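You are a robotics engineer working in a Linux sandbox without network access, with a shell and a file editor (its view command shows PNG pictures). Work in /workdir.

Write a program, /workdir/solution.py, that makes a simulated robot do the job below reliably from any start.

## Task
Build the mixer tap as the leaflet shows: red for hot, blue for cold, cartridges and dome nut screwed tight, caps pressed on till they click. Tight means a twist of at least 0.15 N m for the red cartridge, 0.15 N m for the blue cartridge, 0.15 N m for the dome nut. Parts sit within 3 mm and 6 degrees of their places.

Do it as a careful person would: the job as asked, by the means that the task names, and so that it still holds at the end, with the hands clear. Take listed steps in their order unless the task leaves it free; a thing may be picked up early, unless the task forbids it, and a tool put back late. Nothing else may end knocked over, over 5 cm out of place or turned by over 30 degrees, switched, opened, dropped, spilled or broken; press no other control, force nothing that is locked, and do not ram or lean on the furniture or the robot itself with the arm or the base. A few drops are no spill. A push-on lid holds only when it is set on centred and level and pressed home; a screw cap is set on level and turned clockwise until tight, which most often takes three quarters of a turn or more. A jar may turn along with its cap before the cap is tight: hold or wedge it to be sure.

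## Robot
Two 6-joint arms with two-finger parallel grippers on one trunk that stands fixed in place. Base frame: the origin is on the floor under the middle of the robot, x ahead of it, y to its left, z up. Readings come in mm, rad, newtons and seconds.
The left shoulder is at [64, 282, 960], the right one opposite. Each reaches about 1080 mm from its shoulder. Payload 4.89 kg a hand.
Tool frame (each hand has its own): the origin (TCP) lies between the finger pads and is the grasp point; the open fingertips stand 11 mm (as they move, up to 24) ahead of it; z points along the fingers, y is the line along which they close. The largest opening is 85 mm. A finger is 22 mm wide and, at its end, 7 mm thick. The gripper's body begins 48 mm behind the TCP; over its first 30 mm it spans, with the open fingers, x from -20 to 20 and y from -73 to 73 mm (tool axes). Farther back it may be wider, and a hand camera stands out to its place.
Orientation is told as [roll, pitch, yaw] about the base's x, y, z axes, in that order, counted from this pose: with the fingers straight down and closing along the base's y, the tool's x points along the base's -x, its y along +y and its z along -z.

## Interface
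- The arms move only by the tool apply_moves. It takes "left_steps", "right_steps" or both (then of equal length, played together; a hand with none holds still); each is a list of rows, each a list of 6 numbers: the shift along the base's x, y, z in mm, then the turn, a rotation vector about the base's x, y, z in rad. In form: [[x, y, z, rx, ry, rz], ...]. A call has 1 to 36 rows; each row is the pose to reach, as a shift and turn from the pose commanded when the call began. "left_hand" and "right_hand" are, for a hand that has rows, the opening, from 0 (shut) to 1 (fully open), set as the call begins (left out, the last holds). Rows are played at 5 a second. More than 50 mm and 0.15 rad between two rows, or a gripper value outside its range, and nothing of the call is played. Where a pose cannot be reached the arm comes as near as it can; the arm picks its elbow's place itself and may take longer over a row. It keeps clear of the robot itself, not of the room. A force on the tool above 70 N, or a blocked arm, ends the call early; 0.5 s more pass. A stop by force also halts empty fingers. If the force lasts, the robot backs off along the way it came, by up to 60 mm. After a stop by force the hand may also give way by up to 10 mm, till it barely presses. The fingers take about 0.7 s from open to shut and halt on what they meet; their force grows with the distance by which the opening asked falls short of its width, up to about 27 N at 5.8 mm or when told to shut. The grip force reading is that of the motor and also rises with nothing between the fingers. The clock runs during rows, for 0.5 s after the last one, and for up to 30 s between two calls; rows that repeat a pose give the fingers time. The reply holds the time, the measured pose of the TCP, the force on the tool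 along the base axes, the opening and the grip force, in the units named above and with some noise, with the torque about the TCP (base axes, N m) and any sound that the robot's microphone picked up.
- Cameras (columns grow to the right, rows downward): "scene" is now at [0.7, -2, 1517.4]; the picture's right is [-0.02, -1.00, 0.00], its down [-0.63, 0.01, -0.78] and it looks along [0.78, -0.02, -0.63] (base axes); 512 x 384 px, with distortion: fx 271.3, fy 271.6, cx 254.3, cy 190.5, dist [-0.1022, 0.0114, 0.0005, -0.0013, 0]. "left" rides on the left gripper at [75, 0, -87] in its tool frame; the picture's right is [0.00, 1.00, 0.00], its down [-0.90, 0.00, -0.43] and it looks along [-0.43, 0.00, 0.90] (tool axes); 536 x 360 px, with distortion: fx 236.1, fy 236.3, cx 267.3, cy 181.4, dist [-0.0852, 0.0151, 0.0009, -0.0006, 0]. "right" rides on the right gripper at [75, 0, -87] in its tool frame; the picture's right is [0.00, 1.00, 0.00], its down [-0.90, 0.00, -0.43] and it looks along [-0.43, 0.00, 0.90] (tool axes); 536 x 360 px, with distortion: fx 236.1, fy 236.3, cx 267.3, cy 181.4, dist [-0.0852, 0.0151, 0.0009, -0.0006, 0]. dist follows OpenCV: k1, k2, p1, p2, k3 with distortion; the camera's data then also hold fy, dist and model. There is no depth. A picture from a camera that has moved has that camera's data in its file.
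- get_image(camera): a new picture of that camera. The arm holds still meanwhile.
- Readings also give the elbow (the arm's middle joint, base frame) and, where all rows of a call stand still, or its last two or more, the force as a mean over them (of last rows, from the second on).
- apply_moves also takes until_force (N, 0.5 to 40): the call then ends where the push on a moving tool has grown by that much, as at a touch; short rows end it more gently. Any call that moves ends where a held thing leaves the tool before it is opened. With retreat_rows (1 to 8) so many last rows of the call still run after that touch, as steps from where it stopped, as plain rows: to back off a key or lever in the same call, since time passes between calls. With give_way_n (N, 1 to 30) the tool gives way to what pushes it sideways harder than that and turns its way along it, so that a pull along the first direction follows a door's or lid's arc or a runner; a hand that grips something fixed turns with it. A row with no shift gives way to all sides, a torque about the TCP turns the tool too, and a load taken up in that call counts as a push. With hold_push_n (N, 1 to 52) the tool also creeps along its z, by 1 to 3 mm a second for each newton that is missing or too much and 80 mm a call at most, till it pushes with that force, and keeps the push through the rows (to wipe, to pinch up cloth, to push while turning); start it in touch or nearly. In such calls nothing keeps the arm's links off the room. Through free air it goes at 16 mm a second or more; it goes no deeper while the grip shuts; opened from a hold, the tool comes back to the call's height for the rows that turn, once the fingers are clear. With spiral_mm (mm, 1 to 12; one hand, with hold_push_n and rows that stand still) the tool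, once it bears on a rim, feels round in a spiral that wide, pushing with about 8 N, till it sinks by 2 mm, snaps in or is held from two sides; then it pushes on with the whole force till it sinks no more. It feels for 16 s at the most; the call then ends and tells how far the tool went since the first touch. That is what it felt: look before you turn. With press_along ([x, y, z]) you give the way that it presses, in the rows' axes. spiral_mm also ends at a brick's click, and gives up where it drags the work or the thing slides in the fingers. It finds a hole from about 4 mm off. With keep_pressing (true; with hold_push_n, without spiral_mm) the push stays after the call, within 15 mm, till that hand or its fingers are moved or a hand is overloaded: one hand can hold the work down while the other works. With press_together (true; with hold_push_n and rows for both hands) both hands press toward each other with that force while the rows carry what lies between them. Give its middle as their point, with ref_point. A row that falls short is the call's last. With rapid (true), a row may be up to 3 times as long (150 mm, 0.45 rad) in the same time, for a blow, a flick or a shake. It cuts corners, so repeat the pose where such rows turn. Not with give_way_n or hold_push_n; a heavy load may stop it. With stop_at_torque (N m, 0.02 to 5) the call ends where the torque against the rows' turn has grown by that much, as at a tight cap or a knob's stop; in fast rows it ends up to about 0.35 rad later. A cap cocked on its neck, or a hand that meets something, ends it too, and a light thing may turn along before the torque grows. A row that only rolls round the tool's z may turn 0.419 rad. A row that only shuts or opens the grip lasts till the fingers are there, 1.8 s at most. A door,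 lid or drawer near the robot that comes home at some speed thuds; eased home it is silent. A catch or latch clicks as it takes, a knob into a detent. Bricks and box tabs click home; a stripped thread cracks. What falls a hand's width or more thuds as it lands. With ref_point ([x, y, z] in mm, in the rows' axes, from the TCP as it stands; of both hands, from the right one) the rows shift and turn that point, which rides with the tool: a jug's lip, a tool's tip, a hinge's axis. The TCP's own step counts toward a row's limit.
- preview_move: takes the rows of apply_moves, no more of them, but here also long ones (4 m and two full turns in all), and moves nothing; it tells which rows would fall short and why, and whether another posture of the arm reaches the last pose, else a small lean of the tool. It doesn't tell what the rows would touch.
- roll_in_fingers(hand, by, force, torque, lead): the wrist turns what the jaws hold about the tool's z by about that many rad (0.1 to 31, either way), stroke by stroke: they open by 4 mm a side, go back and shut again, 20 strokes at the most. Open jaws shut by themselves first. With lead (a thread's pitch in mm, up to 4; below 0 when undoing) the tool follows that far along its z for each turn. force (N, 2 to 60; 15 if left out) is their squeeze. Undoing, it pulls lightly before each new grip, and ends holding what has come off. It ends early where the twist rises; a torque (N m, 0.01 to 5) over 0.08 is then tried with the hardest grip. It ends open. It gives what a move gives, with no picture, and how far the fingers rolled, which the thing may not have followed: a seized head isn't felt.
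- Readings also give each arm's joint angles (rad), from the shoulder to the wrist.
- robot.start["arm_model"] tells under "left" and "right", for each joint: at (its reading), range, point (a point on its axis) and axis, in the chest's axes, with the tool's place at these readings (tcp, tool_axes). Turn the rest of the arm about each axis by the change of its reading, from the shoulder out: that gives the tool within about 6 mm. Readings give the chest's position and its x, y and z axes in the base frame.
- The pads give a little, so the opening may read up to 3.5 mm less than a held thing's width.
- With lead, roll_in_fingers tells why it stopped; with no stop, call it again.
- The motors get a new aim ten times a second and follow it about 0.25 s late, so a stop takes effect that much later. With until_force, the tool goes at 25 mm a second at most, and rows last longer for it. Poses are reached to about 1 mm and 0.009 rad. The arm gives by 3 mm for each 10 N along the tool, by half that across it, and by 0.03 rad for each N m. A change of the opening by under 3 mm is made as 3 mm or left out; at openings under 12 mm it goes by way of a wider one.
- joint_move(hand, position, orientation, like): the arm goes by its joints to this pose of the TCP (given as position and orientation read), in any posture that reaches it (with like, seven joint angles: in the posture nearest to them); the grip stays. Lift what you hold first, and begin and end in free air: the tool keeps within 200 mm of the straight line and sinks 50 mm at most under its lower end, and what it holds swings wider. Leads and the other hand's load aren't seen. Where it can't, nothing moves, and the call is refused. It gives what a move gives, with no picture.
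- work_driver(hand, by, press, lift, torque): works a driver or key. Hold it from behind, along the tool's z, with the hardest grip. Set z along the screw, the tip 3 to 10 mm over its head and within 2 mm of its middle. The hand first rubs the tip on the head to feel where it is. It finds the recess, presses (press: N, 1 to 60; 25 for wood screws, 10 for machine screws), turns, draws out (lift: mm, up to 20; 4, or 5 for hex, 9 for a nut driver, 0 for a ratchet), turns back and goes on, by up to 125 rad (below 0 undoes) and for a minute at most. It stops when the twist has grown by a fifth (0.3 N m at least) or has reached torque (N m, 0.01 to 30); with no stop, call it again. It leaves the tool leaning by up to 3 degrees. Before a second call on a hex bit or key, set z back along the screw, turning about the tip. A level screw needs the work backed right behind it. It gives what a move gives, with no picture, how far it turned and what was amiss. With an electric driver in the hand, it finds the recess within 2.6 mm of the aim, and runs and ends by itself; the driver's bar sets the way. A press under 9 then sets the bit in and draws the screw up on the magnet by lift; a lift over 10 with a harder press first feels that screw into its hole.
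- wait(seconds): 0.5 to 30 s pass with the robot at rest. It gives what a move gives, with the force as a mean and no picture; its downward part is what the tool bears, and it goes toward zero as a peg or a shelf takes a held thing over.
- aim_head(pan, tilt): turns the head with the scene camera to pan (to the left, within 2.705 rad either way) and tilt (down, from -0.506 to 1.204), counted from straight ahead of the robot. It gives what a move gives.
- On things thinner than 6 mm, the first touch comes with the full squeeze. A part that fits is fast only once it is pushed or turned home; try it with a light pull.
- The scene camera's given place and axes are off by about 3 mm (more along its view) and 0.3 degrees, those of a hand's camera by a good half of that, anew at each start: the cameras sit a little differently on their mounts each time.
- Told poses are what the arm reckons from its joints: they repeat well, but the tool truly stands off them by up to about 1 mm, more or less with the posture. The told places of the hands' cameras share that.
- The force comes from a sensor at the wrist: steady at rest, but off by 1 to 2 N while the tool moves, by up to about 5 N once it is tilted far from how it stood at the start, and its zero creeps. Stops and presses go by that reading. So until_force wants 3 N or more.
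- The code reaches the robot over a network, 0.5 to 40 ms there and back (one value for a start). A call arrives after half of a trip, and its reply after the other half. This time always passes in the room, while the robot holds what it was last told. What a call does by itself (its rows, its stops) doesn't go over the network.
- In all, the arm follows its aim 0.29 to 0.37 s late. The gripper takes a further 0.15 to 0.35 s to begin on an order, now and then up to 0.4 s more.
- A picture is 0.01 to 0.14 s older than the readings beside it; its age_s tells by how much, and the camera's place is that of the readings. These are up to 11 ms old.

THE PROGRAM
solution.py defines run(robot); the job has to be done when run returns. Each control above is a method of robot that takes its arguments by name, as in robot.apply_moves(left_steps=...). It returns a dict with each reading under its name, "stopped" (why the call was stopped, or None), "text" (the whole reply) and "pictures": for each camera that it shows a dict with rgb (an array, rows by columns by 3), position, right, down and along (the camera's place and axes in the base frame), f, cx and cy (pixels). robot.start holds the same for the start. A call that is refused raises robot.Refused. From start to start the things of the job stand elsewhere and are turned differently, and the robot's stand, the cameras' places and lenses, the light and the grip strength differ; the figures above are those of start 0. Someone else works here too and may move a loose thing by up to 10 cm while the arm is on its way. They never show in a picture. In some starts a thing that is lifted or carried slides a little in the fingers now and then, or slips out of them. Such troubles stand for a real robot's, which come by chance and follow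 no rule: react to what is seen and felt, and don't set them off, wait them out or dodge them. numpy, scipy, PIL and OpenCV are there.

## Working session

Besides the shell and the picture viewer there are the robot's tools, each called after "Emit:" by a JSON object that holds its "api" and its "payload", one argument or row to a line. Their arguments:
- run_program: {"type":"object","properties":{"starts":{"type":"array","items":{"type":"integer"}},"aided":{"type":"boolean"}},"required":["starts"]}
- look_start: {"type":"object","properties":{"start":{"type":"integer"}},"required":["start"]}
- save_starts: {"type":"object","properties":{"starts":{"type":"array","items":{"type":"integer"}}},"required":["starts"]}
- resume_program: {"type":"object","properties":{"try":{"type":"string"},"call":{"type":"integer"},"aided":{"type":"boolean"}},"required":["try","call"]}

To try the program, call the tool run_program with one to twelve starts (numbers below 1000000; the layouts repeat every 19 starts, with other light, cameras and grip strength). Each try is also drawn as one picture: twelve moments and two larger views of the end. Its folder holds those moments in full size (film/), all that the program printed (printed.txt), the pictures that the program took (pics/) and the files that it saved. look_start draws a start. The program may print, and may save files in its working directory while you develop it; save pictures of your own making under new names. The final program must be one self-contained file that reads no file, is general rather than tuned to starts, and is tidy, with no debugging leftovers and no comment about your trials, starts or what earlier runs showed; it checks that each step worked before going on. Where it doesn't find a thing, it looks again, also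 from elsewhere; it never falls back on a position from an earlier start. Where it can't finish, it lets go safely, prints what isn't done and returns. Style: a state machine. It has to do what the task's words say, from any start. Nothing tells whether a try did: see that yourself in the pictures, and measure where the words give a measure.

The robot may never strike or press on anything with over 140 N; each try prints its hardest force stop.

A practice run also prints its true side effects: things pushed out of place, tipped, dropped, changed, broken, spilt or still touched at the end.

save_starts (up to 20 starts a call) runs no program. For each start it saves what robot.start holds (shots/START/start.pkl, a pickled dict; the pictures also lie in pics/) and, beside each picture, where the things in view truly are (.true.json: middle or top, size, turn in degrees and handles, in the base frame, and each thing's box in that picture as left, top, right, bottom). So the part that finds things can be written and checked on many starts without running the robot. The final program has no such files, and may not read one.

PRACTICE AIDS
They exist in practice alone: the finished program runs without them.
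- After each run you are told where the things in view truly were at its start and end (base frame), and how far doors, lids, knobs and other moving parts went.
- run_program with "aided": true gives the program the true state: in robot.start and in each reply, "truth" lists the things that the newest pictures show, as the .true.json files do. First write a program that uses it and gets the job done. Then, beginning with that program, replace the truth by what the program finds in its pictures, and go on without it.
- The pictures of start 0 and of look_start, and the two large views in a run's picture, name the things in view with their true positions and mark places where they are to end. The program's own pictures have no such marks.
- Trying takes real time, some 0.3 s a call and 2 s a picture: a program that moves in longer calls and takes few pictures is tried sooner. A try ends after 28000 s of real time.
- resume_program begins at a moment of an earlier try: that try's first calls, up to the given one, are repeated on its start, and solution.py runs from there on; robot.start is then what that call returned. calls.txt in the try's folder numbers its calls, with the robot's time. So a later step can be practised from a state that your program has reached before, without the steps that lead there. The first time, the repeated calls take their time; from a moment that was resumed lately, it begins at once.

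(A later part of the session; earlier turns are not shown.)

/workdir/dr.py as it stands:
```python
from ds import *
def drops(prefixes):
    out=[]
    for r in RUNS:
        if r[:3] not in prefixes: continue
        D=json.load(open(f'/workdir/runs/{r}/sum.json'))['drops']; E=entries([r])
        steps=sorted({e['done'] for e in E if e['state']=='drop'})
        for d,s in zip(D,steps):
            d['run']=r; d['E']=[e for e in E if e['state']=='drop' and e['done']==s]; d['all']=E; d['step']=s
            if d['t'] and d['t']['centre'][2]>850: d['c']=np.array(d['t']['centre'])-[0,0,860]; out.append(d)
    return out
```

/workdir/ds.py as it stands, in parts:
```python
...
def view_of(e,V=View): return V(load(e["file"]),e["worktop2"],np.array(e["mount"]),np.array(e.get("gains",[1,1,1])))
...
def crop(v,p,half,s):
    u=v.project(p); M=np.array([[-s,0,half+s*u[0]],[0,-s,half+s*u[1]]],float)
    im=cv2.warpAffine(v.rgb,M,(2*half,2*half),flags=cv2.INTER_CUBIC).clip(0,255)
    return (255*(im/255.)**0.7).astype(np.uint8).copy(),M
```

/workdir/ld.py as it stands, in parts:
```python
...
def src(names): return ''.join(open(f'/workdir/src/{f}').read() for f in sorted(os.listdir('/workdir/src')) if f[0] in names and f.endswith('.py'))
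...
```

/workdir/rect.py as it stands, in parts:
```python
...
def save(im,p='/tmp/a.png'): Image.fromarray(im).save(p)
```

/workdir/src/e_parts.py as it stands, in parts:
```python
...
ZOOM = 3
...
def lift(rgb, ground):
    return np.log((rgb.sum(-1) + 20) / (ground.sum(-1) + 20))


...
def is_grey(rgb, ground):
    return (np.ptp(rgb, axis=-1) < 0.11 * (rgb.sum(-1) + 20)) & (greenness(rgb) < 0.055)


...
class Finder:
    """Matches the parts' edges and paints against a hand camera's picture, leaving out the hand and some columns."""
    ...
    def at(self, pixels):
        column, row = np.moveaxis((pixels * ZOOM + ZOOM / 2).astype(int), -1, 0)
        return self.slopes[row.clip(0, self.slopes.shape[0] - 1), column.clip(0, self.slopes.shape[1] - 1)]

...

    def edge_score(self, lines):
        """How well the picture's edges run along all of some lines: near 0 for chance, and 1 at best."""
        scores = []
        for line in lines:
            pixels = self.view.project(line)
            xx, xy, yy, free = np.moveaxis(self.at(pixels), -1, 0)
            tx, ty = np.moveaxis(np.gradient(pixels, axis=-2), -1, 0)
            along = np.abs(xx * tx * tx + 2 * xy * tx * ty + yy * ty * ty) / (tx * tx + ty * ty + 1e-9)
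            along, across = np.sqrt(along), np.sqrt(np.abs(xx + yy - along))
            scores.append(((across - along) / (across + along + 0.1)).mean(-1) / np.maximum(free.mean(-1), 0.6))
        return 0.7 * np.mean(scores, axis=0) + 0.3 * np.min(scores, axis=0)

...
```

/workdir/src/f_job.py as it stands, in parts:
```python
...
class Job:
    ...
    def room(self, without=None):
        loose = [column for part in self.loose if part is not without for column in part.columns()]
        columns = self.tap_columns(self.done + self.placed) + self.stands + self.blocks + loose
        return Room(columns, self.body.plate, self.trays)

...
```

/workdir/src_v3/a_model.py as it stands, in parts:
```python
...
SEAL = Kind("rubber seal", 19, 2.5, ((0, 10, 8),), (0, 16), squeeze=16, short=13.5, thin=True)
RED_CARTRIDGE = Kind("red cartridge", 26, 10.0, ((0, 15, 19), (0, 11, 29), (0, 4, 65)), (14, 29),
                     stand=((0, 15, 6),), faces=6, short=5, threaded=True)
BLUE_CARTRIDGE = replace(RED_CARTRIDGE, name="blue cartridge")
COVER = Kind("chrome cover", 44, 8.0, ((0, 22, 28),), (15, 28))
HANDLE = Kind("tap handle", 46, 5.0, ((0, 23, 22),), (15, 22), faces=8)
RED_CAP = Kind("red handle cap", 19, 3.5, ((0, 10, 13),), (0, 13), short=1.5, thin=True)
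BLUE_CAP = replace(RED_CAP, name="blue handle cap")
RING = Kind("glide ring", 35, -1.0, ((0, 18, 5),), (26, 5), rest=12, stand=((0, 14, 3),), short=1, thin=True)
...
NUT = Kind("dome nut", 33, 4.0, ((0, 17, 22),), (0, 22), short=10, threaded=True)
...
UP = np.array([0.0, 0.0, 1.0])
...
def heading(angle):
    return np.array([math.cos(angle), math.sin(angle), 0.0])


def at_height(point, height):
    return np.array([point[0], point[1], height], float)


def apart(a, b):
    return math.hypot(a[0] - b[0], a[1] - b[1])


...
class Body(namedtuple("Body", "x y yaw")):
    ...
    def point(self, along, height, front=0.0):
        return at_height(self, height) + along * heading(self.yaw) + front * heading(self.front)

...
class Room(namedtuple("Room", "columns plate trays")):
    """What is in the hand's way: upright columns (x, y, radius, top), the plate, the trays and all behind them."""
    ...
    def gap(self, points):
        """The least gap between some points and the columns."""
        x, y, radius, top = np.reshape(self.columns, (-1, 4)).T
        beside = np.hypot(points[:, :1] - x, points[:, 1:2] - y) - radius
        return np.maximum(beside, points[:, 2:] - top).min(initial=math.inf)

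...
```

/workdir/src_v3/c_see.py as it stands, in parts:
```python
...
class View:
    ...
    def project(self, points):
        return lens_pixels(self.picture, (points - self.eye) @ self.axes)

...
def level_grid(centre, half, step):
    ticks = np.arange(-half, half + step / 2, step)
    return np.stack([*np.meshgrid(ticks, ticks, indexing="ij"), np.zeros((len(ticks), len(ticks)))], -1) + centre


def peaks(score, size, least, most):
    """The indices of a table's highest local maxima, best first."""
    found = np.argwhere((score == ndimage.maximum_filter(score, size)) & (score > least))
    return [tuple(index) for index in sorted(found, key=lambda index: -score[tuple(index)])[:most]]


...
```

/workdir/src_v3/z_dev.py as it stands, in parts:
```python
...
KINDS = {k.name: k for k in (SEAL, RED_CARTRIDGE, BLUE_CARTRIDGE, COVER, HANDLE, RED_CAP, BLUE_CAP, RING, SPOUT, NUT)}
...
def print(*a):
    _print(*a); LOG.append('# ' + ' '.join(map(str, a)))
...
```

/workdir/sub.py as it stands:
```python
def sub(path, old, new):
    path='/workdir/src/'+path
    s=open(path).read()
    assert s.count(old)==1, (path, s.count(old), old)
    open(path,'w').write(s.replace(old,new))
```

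View /workdir/pics/t.png

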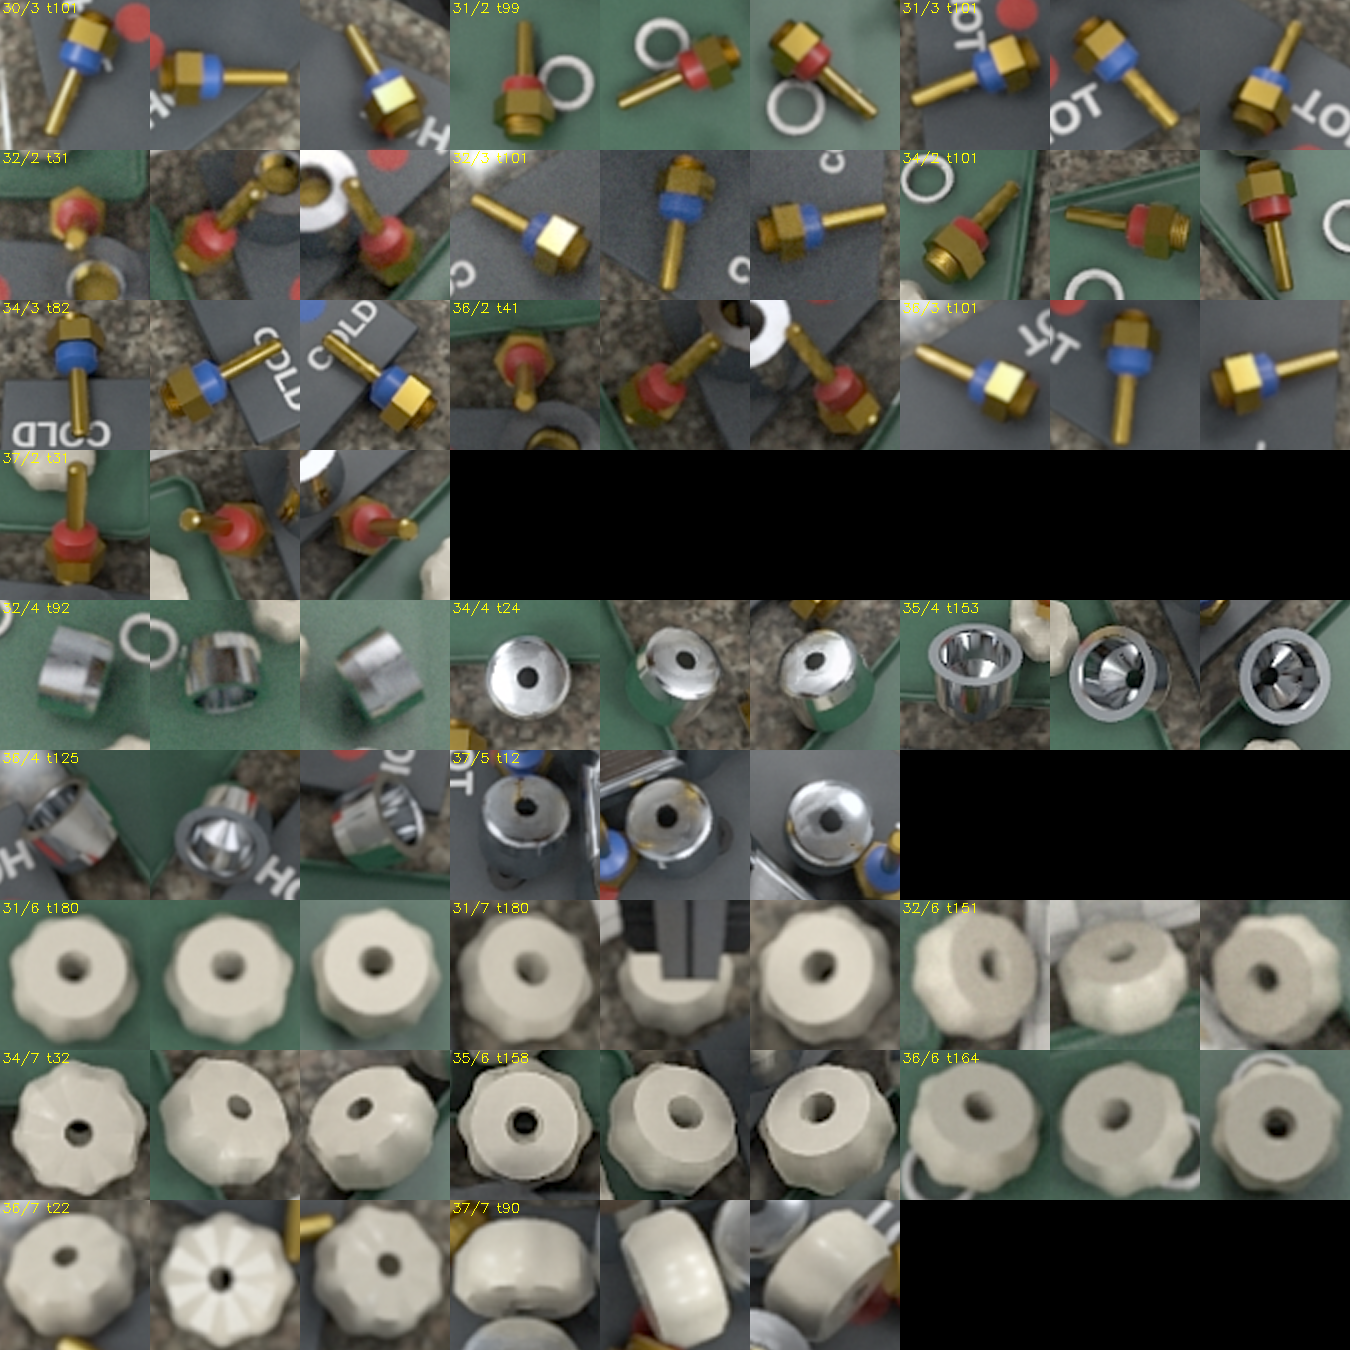

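View /workdir/pics/t2.png

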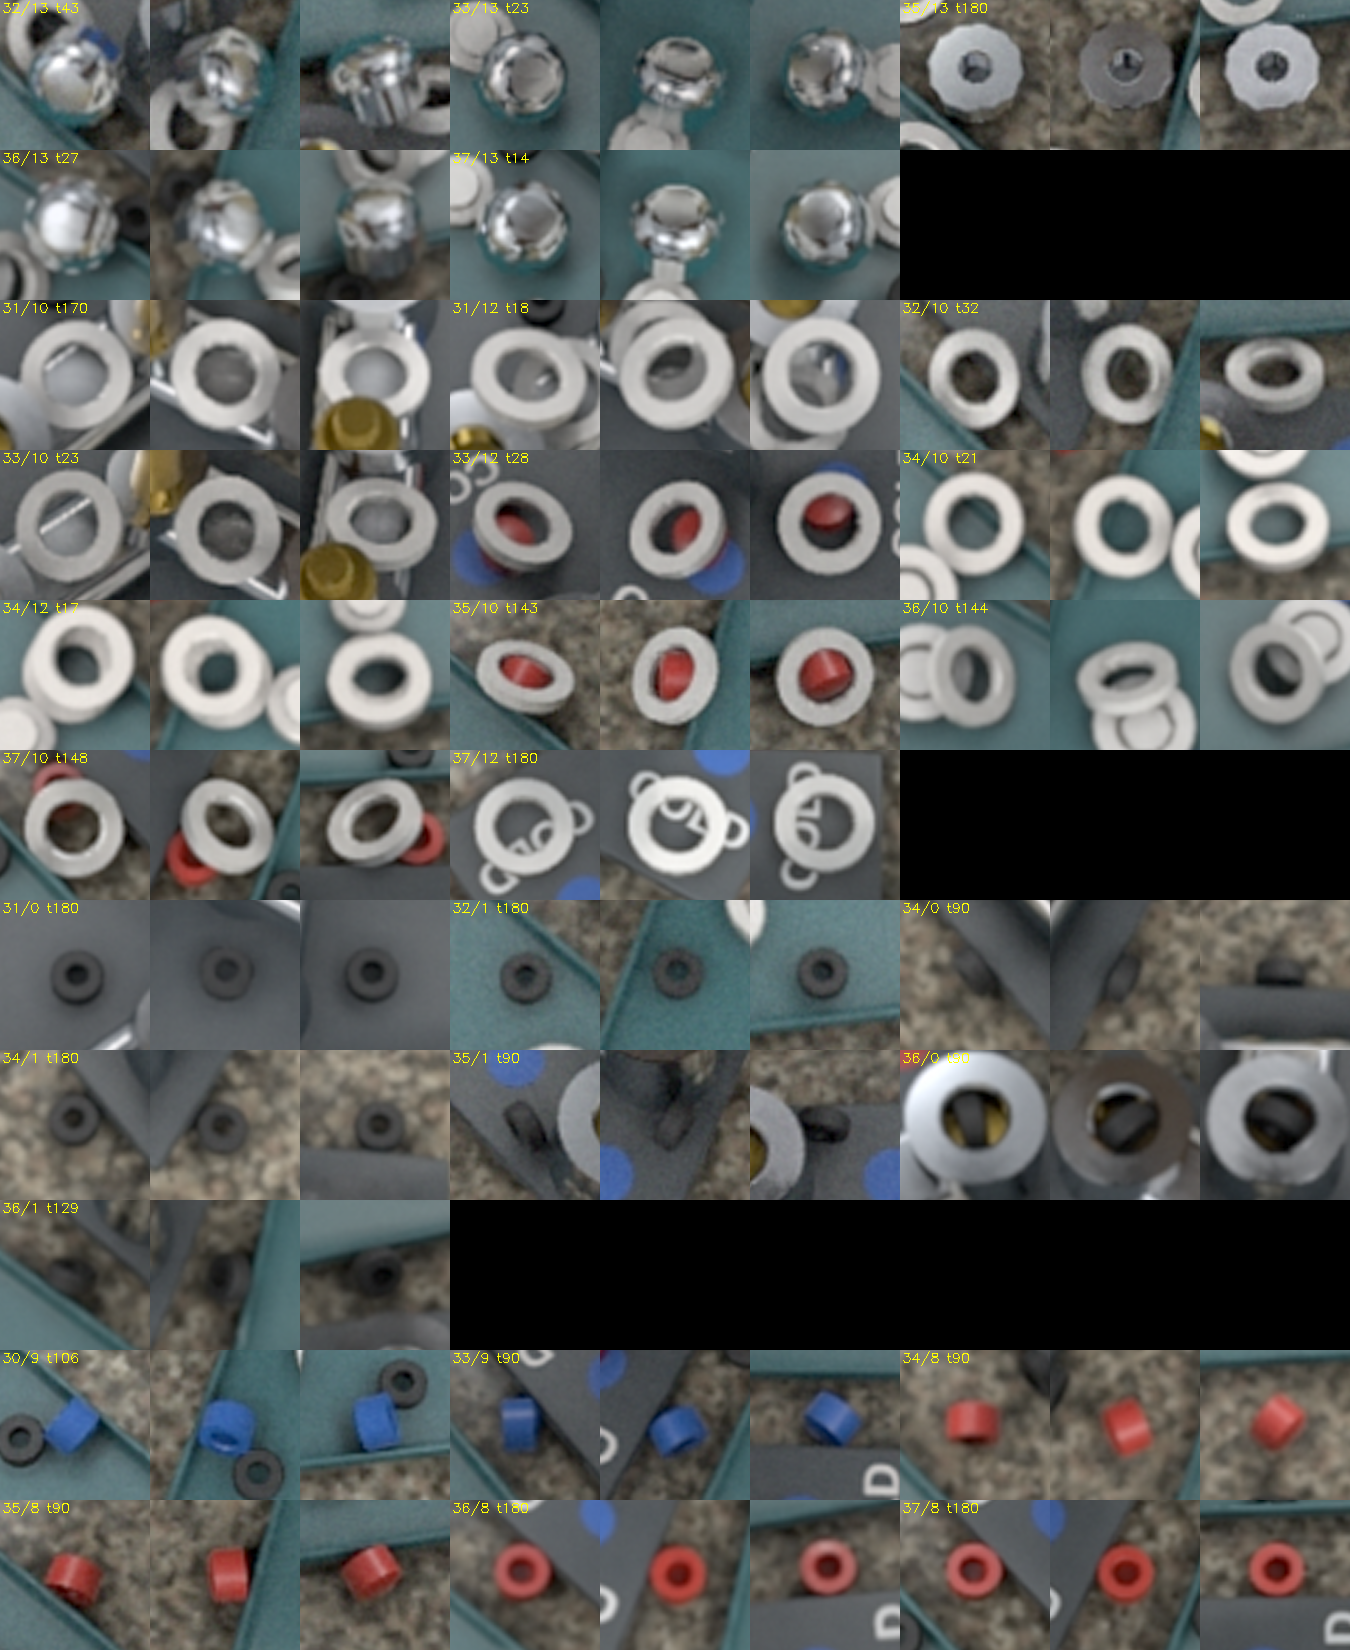

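```bash
cd /workdir; cat > src/e_tumbled.py <<'E'

# ---------------------------------------------------------------- finding a part that has fallen


def is_bright(rgb, ground):
    return is_grey(rgb, ground) & (lift(rgb, ground) > 0.1)


# A part as a turned shape: its contour as (radius, height) from the hole in its foot to that in its top, its colour,
# the heights between which it has that colour and between which it can be gripped, and the least score of a match.
Shape = namedtuple("Shape", "contour paint painted waist least")

CARTRIDGE_CONTOUR = ((0, 0), (10, 0), (10, 10.5), (14, 10.5), (14, 19), (10.6, 19), (10.6, 28), (4, 28), (4, 65), (0, 65))
CAP_CONTOUR = ((4.7, 0), (9.5, 0), (9.6, 10.8), (5, 12.6), (0, 13))
SHAPES = {
    SEAL: Shape(((4.3, 0), (8.5, 0), (9.5, 1.5), (9.5, 6.5), (8.5, 8), (4.3, 8)), is_black, (0, 8), (2, 6), 0.3),
    RED_CARTRIDGE: Shape(CARTRIDGE_CONTOUR, is_red, (19.5, 28), (11, 18), 0.3),
    BLUE_CARTRIDGE: Shape(CARTRIDGE_CONTOUR, is_blue, (19.5, 28), (11, 18), 0.3),
    COVER: Shape(((16.5, 0), (22, 0), (19.8, 26.5), (5.2, 28)), is_bright, (0, 28), (2, 18), 0.3),
    HANDLE: Shape(((6, 0), (18, 0), (23.3, 10.7), (21, 20.7), (4.7, 22.2)), is_cream, (0, 22), (9, 13), 0.3),
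    RED_CAP: Shape(CAP_CONTOUR, is_red, (0, 13), (1, 10), 0.3),
    BLUE_CAP: Shape(CAP_CONTOUR, is_blue, (0, 13), (1, 10), 0.3),
    RING: Shape(((10.6, 0), (17.8, 0), (17.8, 5), (10.6, 5)), is_white, (0, 5), (1, 4), 0.3),
    NUT: Shape(((5, 0), (16.3, 0), (16.3, 11), (12.8, 17.7), (7, 22), (0, 22)), is_bright, (0, 22), (1, 10), 0.3),
}

# A part in any attitude: its axis points from its foot to its top.
Fallen = namedtuple("Fallen", "score foot axis")


def unit(vectors):
    return vectors / (np.linalg.norm(vectors, axis=-1, keepdims=True) + 1e-9)


def evenly(items, weights, count):
    """So many of some items, picked at even steps of their summed weights."""
    sums = np.cumsum(weights)
    return items[np.searchsorted(sums, (np.arange(count) + 0.5) / count * sums[-1])]


def aspect(shape, slant):
    """What a shape shows to an eye at an angle from its axis, towards x: short dashes along its edges, and painted spots."""
    eye, corners = np.array([math.sin(slant), 0.0, math.cos(slant)]), np.array(shape.contour, float)
    contour = np.vstack([*(np.linspace(a, b, math.ceil(math.dist(a, b)), endpoint=False) for a, b in zip(corners, corners[1:])),
                         corners[-1]])
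    spokes = np.array([heading(a) for a in np.linspace(0, 2 * math.pi, 73)])
    net = contour[:, None, :1] * spokes + contour[:, None, 1:] * UP
    corner, around, upward = net[:-1, :-1], net[:-1, 1:], net[1:, :-1]
    facing = np.cross(around - corner, upward - corner) @ eye + np.cross(upward - net[1:, 1:], around - net[1:, 1:]) @ eye
    runs = unit(np.diff(contour, axis=0))
    sharp = np.r_[True, (runs[1:] * runs[:-1]).sum(1) < 0.6, True]
    front = np.pad(facing > 0, ((1, 1), (0, 0)))
    dashes = np.vstack([np.stack([net[:, :-1], net[:, 1:]], -2)[(front[1:] != front[:-1]) | (sharp[:, None] & front[1:])],
                        np.stack([corner, upward], -2)[(facing > 0) != np.roll(facing > 0, 1, axis=1)]])

    def open_to_eye(points):
        x, y, z = np.moveaxis(points[..., None, :] + np.arange(2, 60, 2)[:, None] * eye, -1, 0)
        return (np.hypot(x, y) > np.interp(z, corners[1:-1, 1], corners[1:-1, 0], 0, 0) - 0.8).all(-1)

    lengths = np.linalg.norm(np.cross(dashes[:, 1] - dashes[:, 0], eye), axis=-1) * open_to_eye(dashes.mean(1))
    painted = (corner[..., 2] >= shape.painted[0]) & (corner[..., 2] <= shape.painted[1])
    areas = facing.clip(0) * (painted * open_to_eye(corner) + 1e-9)
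    return evenly(dashes, lengths, 64), evenly(corner.reshape(-1, 3), areas.ravel(), 20)


class Hunter:
    """Finds one kind of part, in any attitude, in several pictures of one spot."""

    SLANTS = np.radians(np.arange(0, 181, 3))

    def __init__(self, kind, views):
        self.shape = SHAPES[kind]
        self.finders = [Finder(view, 0) for view in views]
        self.paints = [np.float32(self.shape.paint(view.rgb, np.float32(cv2.medianBlur(np.uint8(view.rgb.clip(0, 255)), 75))))
                       * finder.slopes[1::ZOOM, 1::ZOOM, 3] for view, finder in zip(views, self.finders)]
        self.middle = np.mean(self.shape.painted) * UP
        self.dashes, self.spots = (np.array(table) - self.middle for table in zip(*(aspect(self.shape, s) for s in self.SLANTS)))
        self.random = np.random.default_rng(0)

    def score(self, middles, axes, detail=False):
        edges, paints = [], []
        for finder, paint in zip(self.finders, self.paints):
            sight = unit(finder.view.eye - middles)
            side = unit(np.cross(axes, sight))
            frames = np.stack([np.cross(side, axes), side, axes], 1)
            slants = np.round(np.arccos((sight * axes).sum(1).clip(-1, 1)) / self.SLANTS[1]).astype(int)
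            pixels = finder.view.project(middles[:, None] + self.dashes[slants].reshape(len(axes), -1, 3) @ frames)
            edges.append(finder.agreement((pixels[:, ::2] + pixels[:, 1::2]) / 2, pixels[:, ::2] - pixels[:, 1::2]))
            pixels = np.float32(finder.view.project(middles[:, None] + self.spots[slants] @ frames))
            paints.append(cv2.remap(paint, pixels[..., 0], pixels[..., 1], cv2.INTER_LINEAR).mean(1))
        if detail: return np.mean(edges, axis=0), np.mean(paints, axis=0)
        return np.mean(edges, axis=0) + PW * np.mean(paints, axis=0)

    def anneal(self, middles, axes, spread):
        """The best pose that is bred from some, by ever smaller random steps."""
        scores = self.score(middles, axes)
        while spread > 0.15:
            best = np.argsort(-scores)[:math.ceil(8 * spread)]
            parents = self.random.choice(best, 400)
            steps = self.random.normal(size=(2, 400, 3)) * self.random.uniform(0, spread, (2, 400, 1))
            bred = middles[parents] + steps[0], unit(axes[parents] + steps[1] / 10)
            middles, axes = np.vstack([middles[best], bred[0]]), np.vstack([axes[best], bred[1]])
            scores, spread = np.r_[scores[best], self.score(*bred)], 0.8 * spread
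        return scores.max(), middles[scores.argmax()], axes[scores.argmax()]

    def fit(self, middle):
        """The best match whose paint lies about a point."""
        first = self.anneal(middle + self.random.normal(size=(3000, 3)) * (2.5, 2.5, 4), unit(self.random.normal(size=(3000, 3))), 4.0)
        flipped = self.anneal(first[1] + self.random.normal(size=(400, 3)) * 2, np.tile(-first[2], (400, 1)), 2.0)
        score, middle, axis = max(first, flipped, key=lambda match: match[0])
        self.other = min(first[0], flipped[0])
        return Fallen(score, middle - self.middle[2] * axis, axis)

    def sites(self, centre, half, room, count):
        """The points at which all pictures show most of the paint, outside all that is known to stand there."""
        radius = np.interp(self.middle[2], *np.array(self.shape.contour)[1:-1, ::-1].T)
        grid = level_grid(at_height(centre, 0), half, 3.0)
        heights = np.arange(4, 110, 4)
        shares = []
        for finder, paint in zip(self.finders, self.paints):
            blurred = cv2.GaussianBlur(paint, (0, 0), 0.6 * radius * finder.view.picture["f"] / finder.view.eye[2])
            pixels = np.float32([finder.view.project(grid + height * UP) for height in heights])
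            shares.append([cv2.remap(blurred, layer[..., 0], layer[..., 1], cv2.INTER_LINEAR) for layer in pixels])
        volume = np.mean(shares, axis=0) + np.min(shares, axis=0)
        points = [grid[row, column] + heights[layer] * UP for layer, row, column in peaks(volume, 5, 0.15, 200)]
        return [point for point in points if room.gap(point[None]) > 0][:count]
PW = 0.3
E
python - <<'E'
from sub import sub
sub('e_parts.py','''    def edge_score(self, lines):
        """How well the picture's edges run along all of some lines: near 0 for chance, and 1 at best."""
        scores = []
        for line in lines:
            pixels = self.view.project(line)
            xx, xy, yy, free = np.moveaxis(self.at(pixels), -1, 0)
            tx, ty = np.moveaxis(np.gradient(pixels, axis=-2), -1, 0)
            along = np.abs(xx * tx * tx + 2 * xy * tx * ty + yy * ty * ty) / (tx * tx + ty * ty + 1e-9)
            along, across = np.sqrt(along), np.sqrt(np.abs(xx + yy - along))
            scores.append(((across - along) / (across + along + 0.1)).mean(-1) / np.maximum(free.mean(-1), 0.6))
        return''','''    def agreement(self, pixels, tangents):
        """How well the picture's edges follow the tangents at rows of pixels: near 0 for chance, and 1 at best."""
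        xx, xy, yy, free = np.moveaxis(self.at(pixels), -1, 0)
        tx, ty = np.moveaxis(tangents, -1, 0)
        along = np.abs(xx * tx * tx + 2 * xy * tx * ty + yy * ty * ty) / (tx * tx + ty * ty + 1e-9)
        along, across = np.sqrt(along), np.sqrt(np.abs(xx + yy - along))
        return ((across - along) / (across + along + 0.1)).mean(-1) / np.maximum(free.mean(-1), 0.6)

    def edge_score(self, lines):
        scores = [self.agreement(pixels, np.gradient(pixels, axis=-2)) for pixels in map(self.view.project, lines)]
        return''')
E
grep -n "def src" -A4 ld.py
cat > t_fit.py <<'E'
from dr import *
import sys,time,pickle
from multiprocessing import Pool
from PIL import Image
exec(src('e'))
D=[d for d in drops(['021']) if len(d['E'])==6 and any(a in d['name'] for a in sys.argv[1].split(','))]
def draw(H,f,v,c,s):
    im,M=crop(v,c,75,s); mid=f.foot+H.middle[2]*f.axis
    sight=unit(v.eye-mid); side=unit(np.cross(f.axis,sight)); fr=np.array([np.cross(side,f.axis),side,f.axis])
    px=v.project(mid+H.dashes[int(round(math.acos(sight@f.axis)/H.SLANTS[1]))].mean(1)@fr)
    for p in px@M[:,:2].T+M[:,2]: cv2.circle(im,(int(p[0]+.5),int(p[1]+.5)),1,(255,0,255),-1)
    return im
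def one(i):
    d=D[i]; k=KINDS[d['name']]; V=[view_of(e) for e in d['E'][3:]]; t0=time.time()
    H=Hunter(k,V); t1=time.time()
    S=H.sites(d['c'],30,Room([],None,[]),3)
    if not S: return f"{d['run']} {d['step']} {k.name} no site",np.zeros((150,450,3),np.uint8),None
    f=H.fit(S[0]); t2=time.time()
    c=f.foot+f.axis*k.height/2; tilt=math.degrees(math.acos(f.axis[2])); tt=d['t']['tilt']
    if k in(SEAL,RING): tilt,tt=min(tilt,180-tilt),min(tt,180-tt)
    e,p=H.score((f.foot+H.middle[2]*f.axis)[None],f.axis[None],True)
    bad=np.linalg.norm(c-d['c'])>3 or abs(tilt-tt)>10
    im=np.hstack([draw(H,f,v,d['c'],2.0 if k.height>20 and k is not NUT else 2.8) for v in V]); cv2.putText(im,f"{d['run'][-2:]}/{d['step']} t{tt} {tilt:.0f}",(2,12),0,.45,(255,255,0),1)
    return f"{d['run'][-2:]}/{d['step']:2} {k.name[:9]:9} tilt {tt:3} {tilt:4.0f} err {(c-d['c']).round(1)} site {(S[0]-d['c']).round()} edge {e[0]:.2f} paint {p[0]:.2f} flip {f.score-H.other:.2f} {'BAD' if bad else ''}",im,(d['run'],d['step'],f.foot,f.axis,bad)
t=time.time()
with Pool(2) as P: R=P.map(one,range(len(D)))
for r in R: print(r[0])
print('bad',sum(r[2] is None or r[2][-1] for r in R),'of',len(R),round(time.time()-t),'s')
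rows=[r[1] for r in R if len(sys.argv)<3 or r[2] is None or r[2][-1]][:27]
while len(rows)%3 or not rows: rows.append(R[0][1]*0)
Image.fromarray(np.vstack([np.hstack(rows[i:i+3]) for i in range(0,len(rows),3)])).save('pics/t.png')
pickle.dump([r[2] for r in R],open('fits.pkl','wb'))
E
export OMP_NUM_THREADS=1 OPENBLAS_NUM_THREADS=1; python t_fit.py "cartridge,cover,tap handle"
```

```text
3:def src(names): return ''.join(open(f'/workdir/src/{f}').read() for f in sorted(os.listdir('/workdir/src')) if f[0] in names and f.endswith('.py'))
4-def load(p):
5-    p=p[:-4] if p.endswith('.png') else p
6-    c=json.load(open(p+'.json')); c['rgb']=np.array(Image.open(p+'.png').convert('RGB')); return c
7-import numpy as np
30/ 2 red cartr tilt   0    3 err [-1.   0.8 -1.3] site [  0.   0. -11.] edge 0.33 paint 0.96 flip 0.19 
30/ 3 blue cart tilt 101  104 err [-0.3  0.4  1.1] site [ 3.  6. 10.] edge 0.26 paint 0.94 flip 0.27 
30/ 5 chrome co tilt   0   16 err [2.7 0.4 0.1] site [-3.  3. 18.] edge 0.45 paint 0.64 flip 0.17 BAD
30/ 7 tap handl tilt   0    4 err [-0.8  1.9 -0.6] site [ 0.  0. -1.] edge 0.38 paint 0.94 flip 0.04 
31/ 2 red cartr tilt  99  104 err [-0.9 -1.6 -1.1] site [ 0. -6.  5.] edge 0.24 paint 0.96 flip 0.25 
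31/ 3 blue cart tilt 101   97 err [-1.3 -1.6 -0.4] site [3. 0. 6.] edge 0.27 paint 0.86 flip 0.24 
31/ 6 tap handl tilt 180  178 err [-1.1 -1.   0.2] site [-3. -3.  1.] edge 0.51 paint 0.91 flip 0.06 
31/ 7 tap handl tilt 180  177 err [-0.7 -0.1 -0.1] site [-3.  3. -7.] edge 0.47 paint 0.75 flip 0.05 
32/ 2 red cartr tilt  31   31 err [0.8 2.2 0.5] site [ 0.  9. -8.] edge 0.26 paint 0.98 flip 0.15 
32/ 3 blue cart tilt 101  104 err [ 1.3 -0.9  0.6] site [6. 0. 6.] edge 0.26 paint 0.91 flip 0.25 
32/ 4 chrome co tilt  92    8 err [ 36.  -47.9  -9.6] site [ 30. -30.  -1.] edge 0.35 paint 0.93 flip 0.05 BAD
32/ 6 tap handl tilt 151  152 err [0.8 0.8 0.5] site [-6.  0. -2.] edge 0.42 paint 0.70 flip 0.01 
34/ 2 red cartr tilt 101   97 err [ 1.6 -0.1  1.3] site [ 0. -6.  6.] edge 0.31 paint 0.93 flip 0.31 
34/ 3 blue cart tilt  82   82 err [0.8 0.  0.7] site [3. 9. 4.] edge 0.29 paint 0.99 flip 0.22 
34/ 4 chrome co tilt  24   21 err [ 1.  -0.6 -1.2] site [ 0. -6.  2.] edge 0.50 paint 0.73 flip 0.26 
34/ 7 tap handl tilt  32   29 err [ 1.1 -0.2 -1.2] site [ 0. -3.  1.] edge 0.47 paint 0.93 flip 0.06 
35/ 2 red cartr tilt   0    2 err [-0.4  0.7 -0.5] site [  0.   0. -11.] edge 0.41 paint 0.96 flip 0.25 
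35/ 4 chrome co tilt 153  155 err [-0.3  1.3 -0.1] site [ 9. 12.  0.] edge 0.52 paint 0.67 flip 0.19 
35/ 6 tap handl tilt 158  157 err [0.3 0.2 0.1] site [0. 3. 2.] edge 0.52 paint 0.91 flip 0.09 
36/ 2 red cartr tilt  41   40 err [-0.2  1.9  0.3] site [ 0.  9. -6.] edge 0.31 paint 0.95 flip 0.19 
36/ 3 blue cart tilt 101  104 err [-1.6 -2.1 -0.9] site [3. 0. 2.] edge 0.25 paint 0.96 flip 0.26 
36/ 4 chrome co tilt 125  125 err [-1.2 -0.5 -2.5] site [ 0.  0. -1.] edge 0.28 paint 0.69 flip 0.04 
36/ 5 chrome co tilt   0    1 err [-0.4  1.5 -0.3] site [-3.  0. 14.] edge 0.49 paint 0.66 flip 0.20 
36/ 6 tap handl tilt 164  166 err [0.4 1.2 0.1] site [0. 0. 0.] edge 0.45 paint 0.89 flip 0.05 
36/ 7 tap handl tilt  22   20 err [-0.9 -0.7 -0.9] site [-3. -3.  3.] edge 0.45 paint 0.89 flip 0.04 
37/ 2 red cartr tilt  31   31 err [-0.4  0.4 -0.1] site [  0.  -6. -12.] edge 0.30 paint 0.97 flip 0.15 
37/ 3 blue cart tilt   0    0 err [-0.4  1.  -1.2] site [  0.   0. -17.] edge 0.37 paint 0.87 flip 0.18 
37/ 5 chrome co tilt  12   17 err [ 4.4  1.3 -0.2] site [-3.  3. 18.] edge 0.44 paint 0.58 flip 0.15 BAD
37/ 7 tap handl tilt  90   91 err [-0.4  1.1 -0.4] site [0. 0. 9.] edge 0.45 paint 0.81 flip 0.09 
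bad 3 of 29 19 s
```

```bash
cd /workdir; cp pics/t.png pics/t2.png; export OMP_NUM_THREADS=1 OPENBLAS_NUM_THREADS=1; python t_fit.py "nut,ring,seal,cap"
```

```text
30/ 0 rubber se tilt   0   10 err [ 0.2 -1.3 -0. ] site [ 0. -3. -4.] edge 0.47 paint 1.00 flip 0.00 
30/ 9 blue hand tilt 106  101 err [ 0.4 -0.9  0.5] site [ 0.  0. -2.] edge 0.38 paint 1.00 flip 0.01 
30/10 glide rin tilt   0    4 err [-0.9 -1.6  0.8] site [3. 3. 2.] edge 0.73 paint 0.96 flip 0.01 
31/ 0 rubber se tilt   0    4 err [ 1.3 -0.1  0.1] site [ 3.  0. -4.] edge 0.43 paint 1.00 flip 0.00 
31/ 9 blue hand tilt   0    6 err [0.7 0.5 0.8] site [0. 0. 2.] edge 0.48 paint 0.99 flip 0.10 
31/10 glide rin tilt  10   18 err [0.2 0.1 1.1] site [ 0. -6. -2.] edge 0.49 paint 0.93 flip 0.00 
31/12 glide rin tilt  18   22 err [ 1.1 -0.2 -0.1] site [ 9. 12. -1.] edge 0.60 paint 0.98 flip 0.01 
32/ 0 rubber se tilt   0   12 err [ 1.  -0.2  1.4] site [ 3.  0. -4.] edge 0.34 paint 0.99 flip 0.01 BAD
32/ 1 rubber se tilt   0    3 err [ 1.  -0.7  0.9] site [0. 0. 0.] edge 0.46 paint 0.85 flip 0.03 
32/ 9 blue hand tilt   0    8 err [ 0.6 -0.9  1. ] site [0. 0. 1.] edge 0.36 paint 0.93 flip 0.08 
32/10 glide rin tilt  32   36 err [ 0.2 -0.3  0.3] site [3. 3. 5.] edge 0.62 paint 0.96 flip 0.01 
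32/13 dome nut  tilt  43   30 err [1.4 2.9 2.6] site [-6.  3. -7.] edge 0.29 paint 0.75 flip 0.03 BAD
33/ 9 blue hand tilt  90   91 err [-1.6 -1.2 -0.5] site [-3.  0. -1.] edge 0.40 paint 1.00 flip 0.03 
33/10 glide rin tilt  23   25 err [-1.6 -1.2 -0.7] site [ 0. -6. -6.] edge 0.56 paint 0.94 flip 0.00 
33/12 glide rin tilt  28   30 err [-1.2 -1.1 -0.1] site [-12.  -3.  -2.] edge 0.69 paint 0.94 flip 0.00 
33/13 dome nut  tilt  23   68 err [-25.2   3.3 -16.1] site [-24.   0.  -8.] edge 0.31 paint 0.88 flip 0.01 BAD
34/ 0 rubber se tilt  90   88 err [-1.5  0.1  2.7] site [0. 0. 3.] edge 0.32 paint 0.98 flip 0.01 BAD
34/ 1 rubber se tilt   0    5 err [-1.3  0.3 -0.7] site [-3.  3.  0.] edge 0.43 paint 1.00 flip 0.01 
34/ 8 red handl tilt  90   92 err [-1.5 -0.  -0.1] site [0. 0. 2.] edge 0.31 paint 0.98 flip 0.00 
34/10 glide rin tilt  21    1 err [ -0.4 -35.9   2.2] site [  0. -30.   8.] edge 0.67 paint 0.98 flip 0.01 BAD
34/12 glide rin tilt  17   44 err [ -2.4 -28.2  -3.7] site [ -3. -24.   1.] edge 0.23 paint 0.93 flip 0.00 BAD
35/ 1 rubber se tilt  90   89 err [ 0.5 -0.3 -0.3] site [ 3.  0. -1.] edge 0.38 paint 0.91 flip 0.02 
35/ 8 red handl tilt  90   95 err [ 0.9 -1.  -0.4] site [ 0.  0. -2.] edge 0.38 paint 0.98 flip 0.00 
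35/ 9 blue hand tilt   0    4 err [-0.1  0.4  0.6] site [0. 0. 2.] edge 0.47 paint 1.00 flip 0.10 
35/10 glide rin tilt  37   36 err [ 0.  -0.1 -0.3] site [ 0.  0. -8.] edge 0.64 paint 0.90 flip 0.00 
35/12 glide rin tilt   0   37 err [-11.3 -23.7  -6.9] site [ -9. -21.  -2.] edge 0.25 paint 0.80 flip 0.02 BAD
35/13 dome nut  tilt 180   40 err [-0.6  2.9  9.6] site [-3.  6.  9.] edge 0.45 paint 0.79 flip 0.08 BAD
36/ 0 rubber se tilt  90   78 err [ 19.7 -34.2  -7.3] site [ 24. -27.  -7.] edge 0.27 paint 0.96 flip 0.00 BAD
36/ 1 rubber se tilt  51   55 err [-1.1 -1.   0.3] site [ 0.  3. -1.] edge 0.32 paint 0.98 flip 0.00 
36/ 8 red handl tilt 180  174 err [-1.  -0.7  1.1] site [0. 0. 6.] edge 0.52 paint 0.98 flip 0.03 
36/ 9 blue hand tilt   0    8 err [-0.7 -1.6  1.9] site [ 0. -3.  2.] edge 0.39 paint 0.96 flip 0.08 
36/10 glide rin tilt  36    4 err [-17.7  -9.8  -0.6] site [-18.  -9.   0.] edge 0.47 paint 0.89 flip 0.01 BAD
36/13 dome nut  tilt  27   25 err [-22.5 -35.3  -0.2] site [-24. -30.   3.] edge 0.48 paint 0.92 flip 0.14 BAD
37/ 1 rubber se tilt   0    6 err [-0.1 -1.3 -0.2] site [0. 0. 0.] edge 0.44 paint 0.95 flip 0.03 
37/ 8 red handl tilt 180  178 err [-0.7 -0.2  0.6] site [0. 0. 6.] edge 0.53 paint 0.98 flip 0.04 
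37/10 glide rin tilt  32   33 err [-0.3 -0.9  0.3] site [ 0.  0. -3.] edge 0.63 paint 0.96 flip 0.01 
37/12 glide rin tilt   0    3 err [-0.1 -0.8  0.5] site [ 6. -3.  2.] edge 0.65 paint 0.99 flip 0.00 
37/13 dome nut  tilt  14   65 err [-27.9  -4.9 -16.9] site [-27.  -3.  -7.] edge 0.35 paint 0.90 flip 0.10 BAD
bad 12 of 38 21 s
```

View /workdir/pics/t2.png

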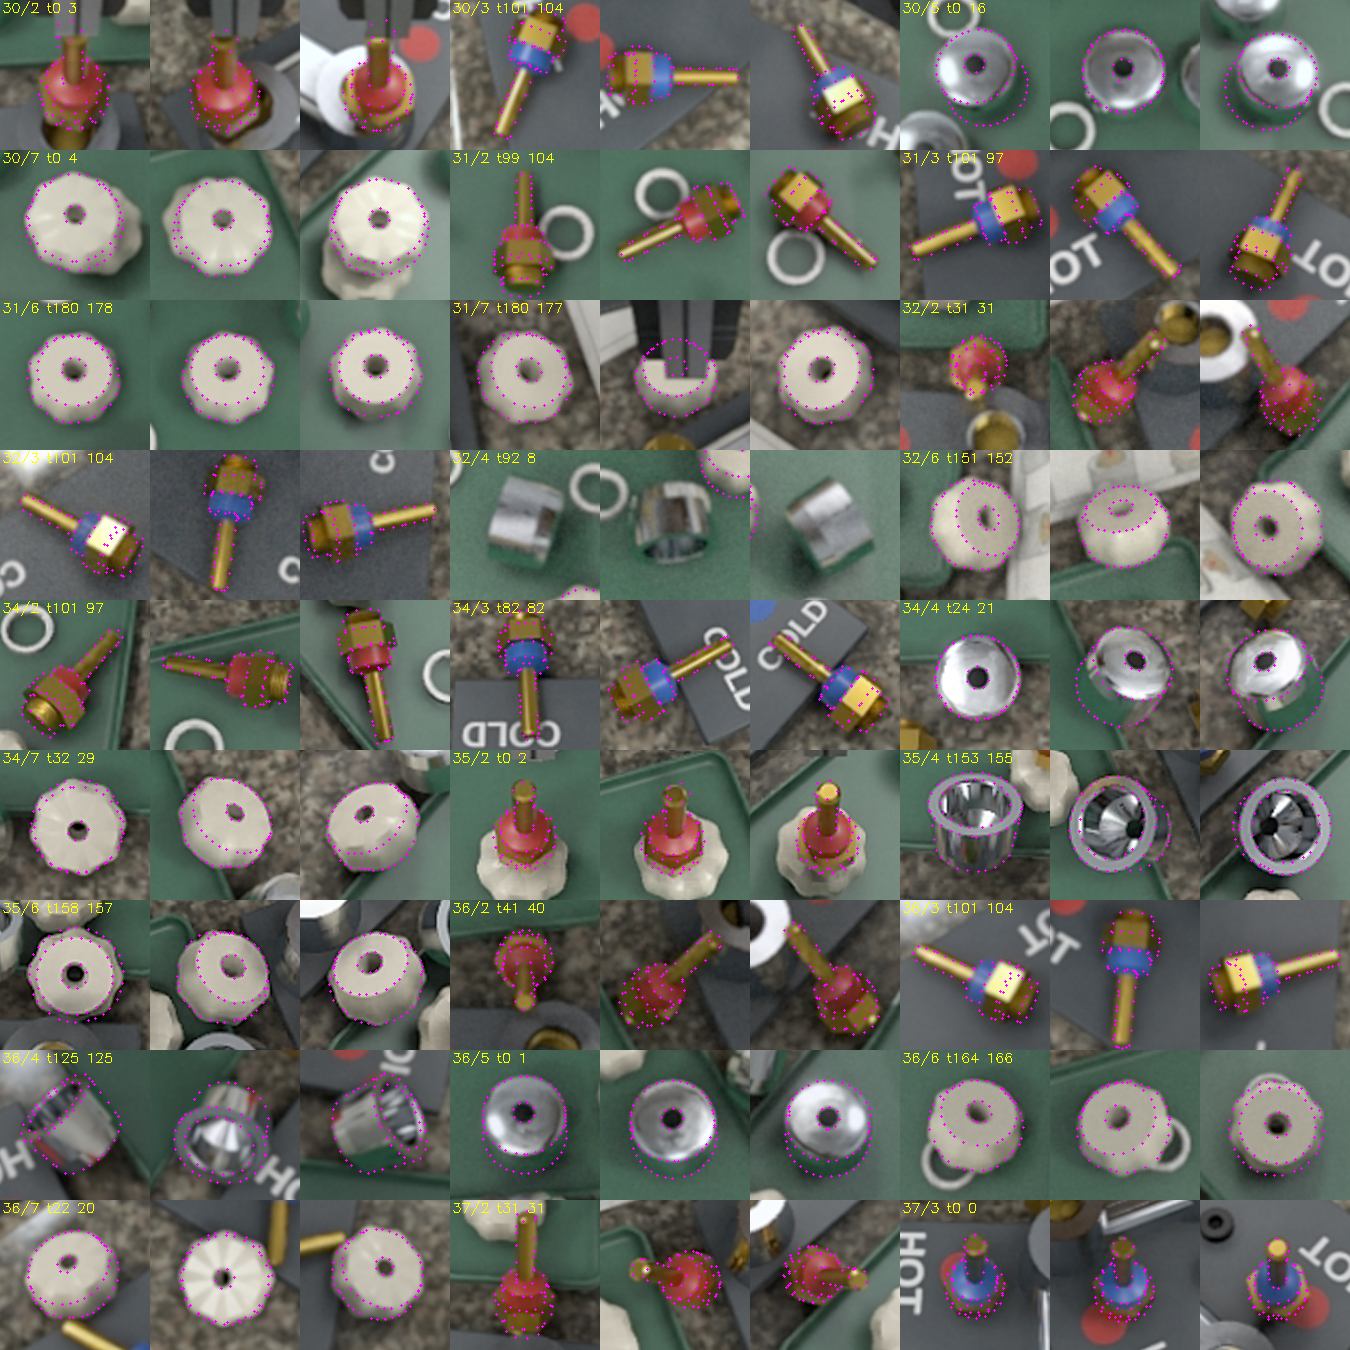

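```bash
cd /workdir; python - <<'E'
from sub import sub
sub('e_parts.py','def agreement(self, pixels, tangents):','def agreement(self, pixels, tangents, faint=0.1):')
sub('e_parts.py','(across + along + 0.1))','(across + along + faint))')
sub('e_tumbled.py','pixels[:, ::2] - pixels[:, 1::2]))','pixels[:, ::2] - pixels[:, 1::2], FAINT))')
sub('e_tumbled.py','PW = 0.3','PW = 0.3; FAINT = 0.25')
E
cat > t_tune.py <<'E'
from dr import *
import sys,time,pickle
from multiprocessing import Pool
exec(src('e'))
ALL=drops(['017','021'])
def tune(name):
    D=[d for d in ALL if name in d['name']]
    D=[d for d in D if d['t']['tilt']>4]+[d for d in D if d['t']['tilt']<=4][:5]
    I=[]
    for d in D:
        k=KINDS[d['name']]; V=[view_of(e) for e in d['E'][-3:]]
        if max(apart(v.eye,d['c']) for v in V)>170: continue
        H=Hunter(k,V); tt=math.radians(d['t']['tilt']); a=H.random.uniform(0,7,1500)
        ax=np.stack([np.sin(tt)*np.cos(a),np.sin(tt)*np.sin(a),np.cos(tt)+0*a],-1)
        s,m,x=H.anneal(d['c']+ax*(H.middle[2]-k.height/2)+H.random.normal(size=(1500,3))*0.7,ax,1.0)
        if abs(math.acos(x[2])-tt)<0.25: I.append([H,m,x,d])
    sh=I[0][0].shape; C=np.array(sh.contour,float)
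    def total(C,refit=False):
        s2=sh._replace(contour=tuple(map(tuple,C))); t=0
        da,sp=(np.array(tb)-I[0][0].middle for tb in zip(*(aspect(s2,s) for s in Hunter.SLANTS)))
        for it in I:
            H=it[0]; H.dashes,H.spots=da,sp
            if refit: _,it[1],it[2]=H.anneal(it[1][None],it[2][None],0.5)
            t+=H.score(it[1][None],it[2][None],True)[0][0]
        return t/len(I)
    out=[f'{name} n={len(I)} start {total(C):.3f}']
    for rnd in range(3):
        best=total(C,True)
        for i in range(len(C)):
            for j in (0,1):
                if j==0 and C[i,0]==0: continue
                for dl in (0.5,-0.5):
                    for _ in range(4):
                        C2=C.copy(); C2[i,j]+=dl
                        if j==1:
                            same=np.abs(C[:,1]-C[i,1])<0.01; C2[same,1]=C2[i,1]
                        if (np.diff(C2[:,1])<0).any() or (np.abs(np.diff(C2,axis=0)).sum(1)<0.3).any(): break
                        t=total(C2)
                        if t>best+0.0005: best,C=t,C2
                        else: break
    out.append(f'{best:.3f} {C.round(1).tolist()}')
    out.append('tilt err '+str([round(math.degrees(math.acos(x[2]))-d['t']['tilt']) for H,m,x,d in I]))
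    return '\n'.join(out)
with Pool(2) as P:
    for r in P.imap(tune,sys.argv[1].split(',')): print(r,flush=True)
E
export OMP_NUM_THREADS=1 OPENBLAS_NUM_THREADS=1; time python t_tune.py "cartridge,cover,tap handle,nut,cap,seal,ring"
```

```text
cartridge n=17 start 0.200
0.201 [[0.0, 0.0], [10.0, 0.0], [10.0, 10.5], [14.0, 10.5], [14.0, 19.0], [10.6, 19.0], [10.6, 28.0], [4.0, 28.0], [4.0, 65.0], [0.0, 65.0]]
tilt err [2, -3, 4, 6, 6, 2, 3, -4, -1, -1, 3, 0, 5, 5, 0, 4, 4]
cover n=15 start 0.330
0.331 [[16.5, 0.0], [22.0, 0.0], [19.8, 26.5], [5.2, 28.0]]
tilt err [-8, -2, 3, 2, -2, -1, -3, 0, 0, 1, 1, 2, 1, 2, 5]
tap handle n=16 start 0.334
0.335 [[6.0, 0.0], [18.0, 0.0], [23.3, 10.7], [21.0, 20.7], [4.7, 22.2]]
tilt err [4, -2, 1, -2, -3, 1, -3, 0, 2, -1, 1, 6, 3, 1, 5, 3]
nut n=11 start 0.204
0.204 [[5.0, 0.0], [16.3, 0.0], [16.3, 11.0], [12.8, 17.7], [7.0, 22.0], [0.0, 22.0]]
tilt err [6, -14, -10, 1, -4, 4, -3, -6, 3, 11, 0]
cap n=13 start 0.308
0.309 [[4.7, 0.0], [9.5, 0.0], [9.6, 10.8], [5.0, 12.6], [0.0, 13.0]]
tilt err [-9, 2, -5, 0, 1, 5, -4, -2, 6, 9, 13, 8, 7]
seal n=16 start 0.256
0.282 [[4.3, 0.5], [8.5, 0.5], [9.5, 1.5], [10.0, 6.5], [8.5, 8.0], [4.3, 8.0]]
tilt err [3, -5, 1, -2, -1, -5, -4, -7, -11, 1, -12, 0, 14, 4, 7, 8]
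ring n=16 start 0.481
0.482 [[10.6, 0.0], [17.8, 0.0], [17.8, 5.0], [10.6, 5.0]]
tilt err [2, -8, 0, 3, 2, 2, 2, -6, -1, -2, -1, -3, 11, 4, 11, 7]
real	1m48.781s
user	3m25.580s
sys	0m5.287s
```

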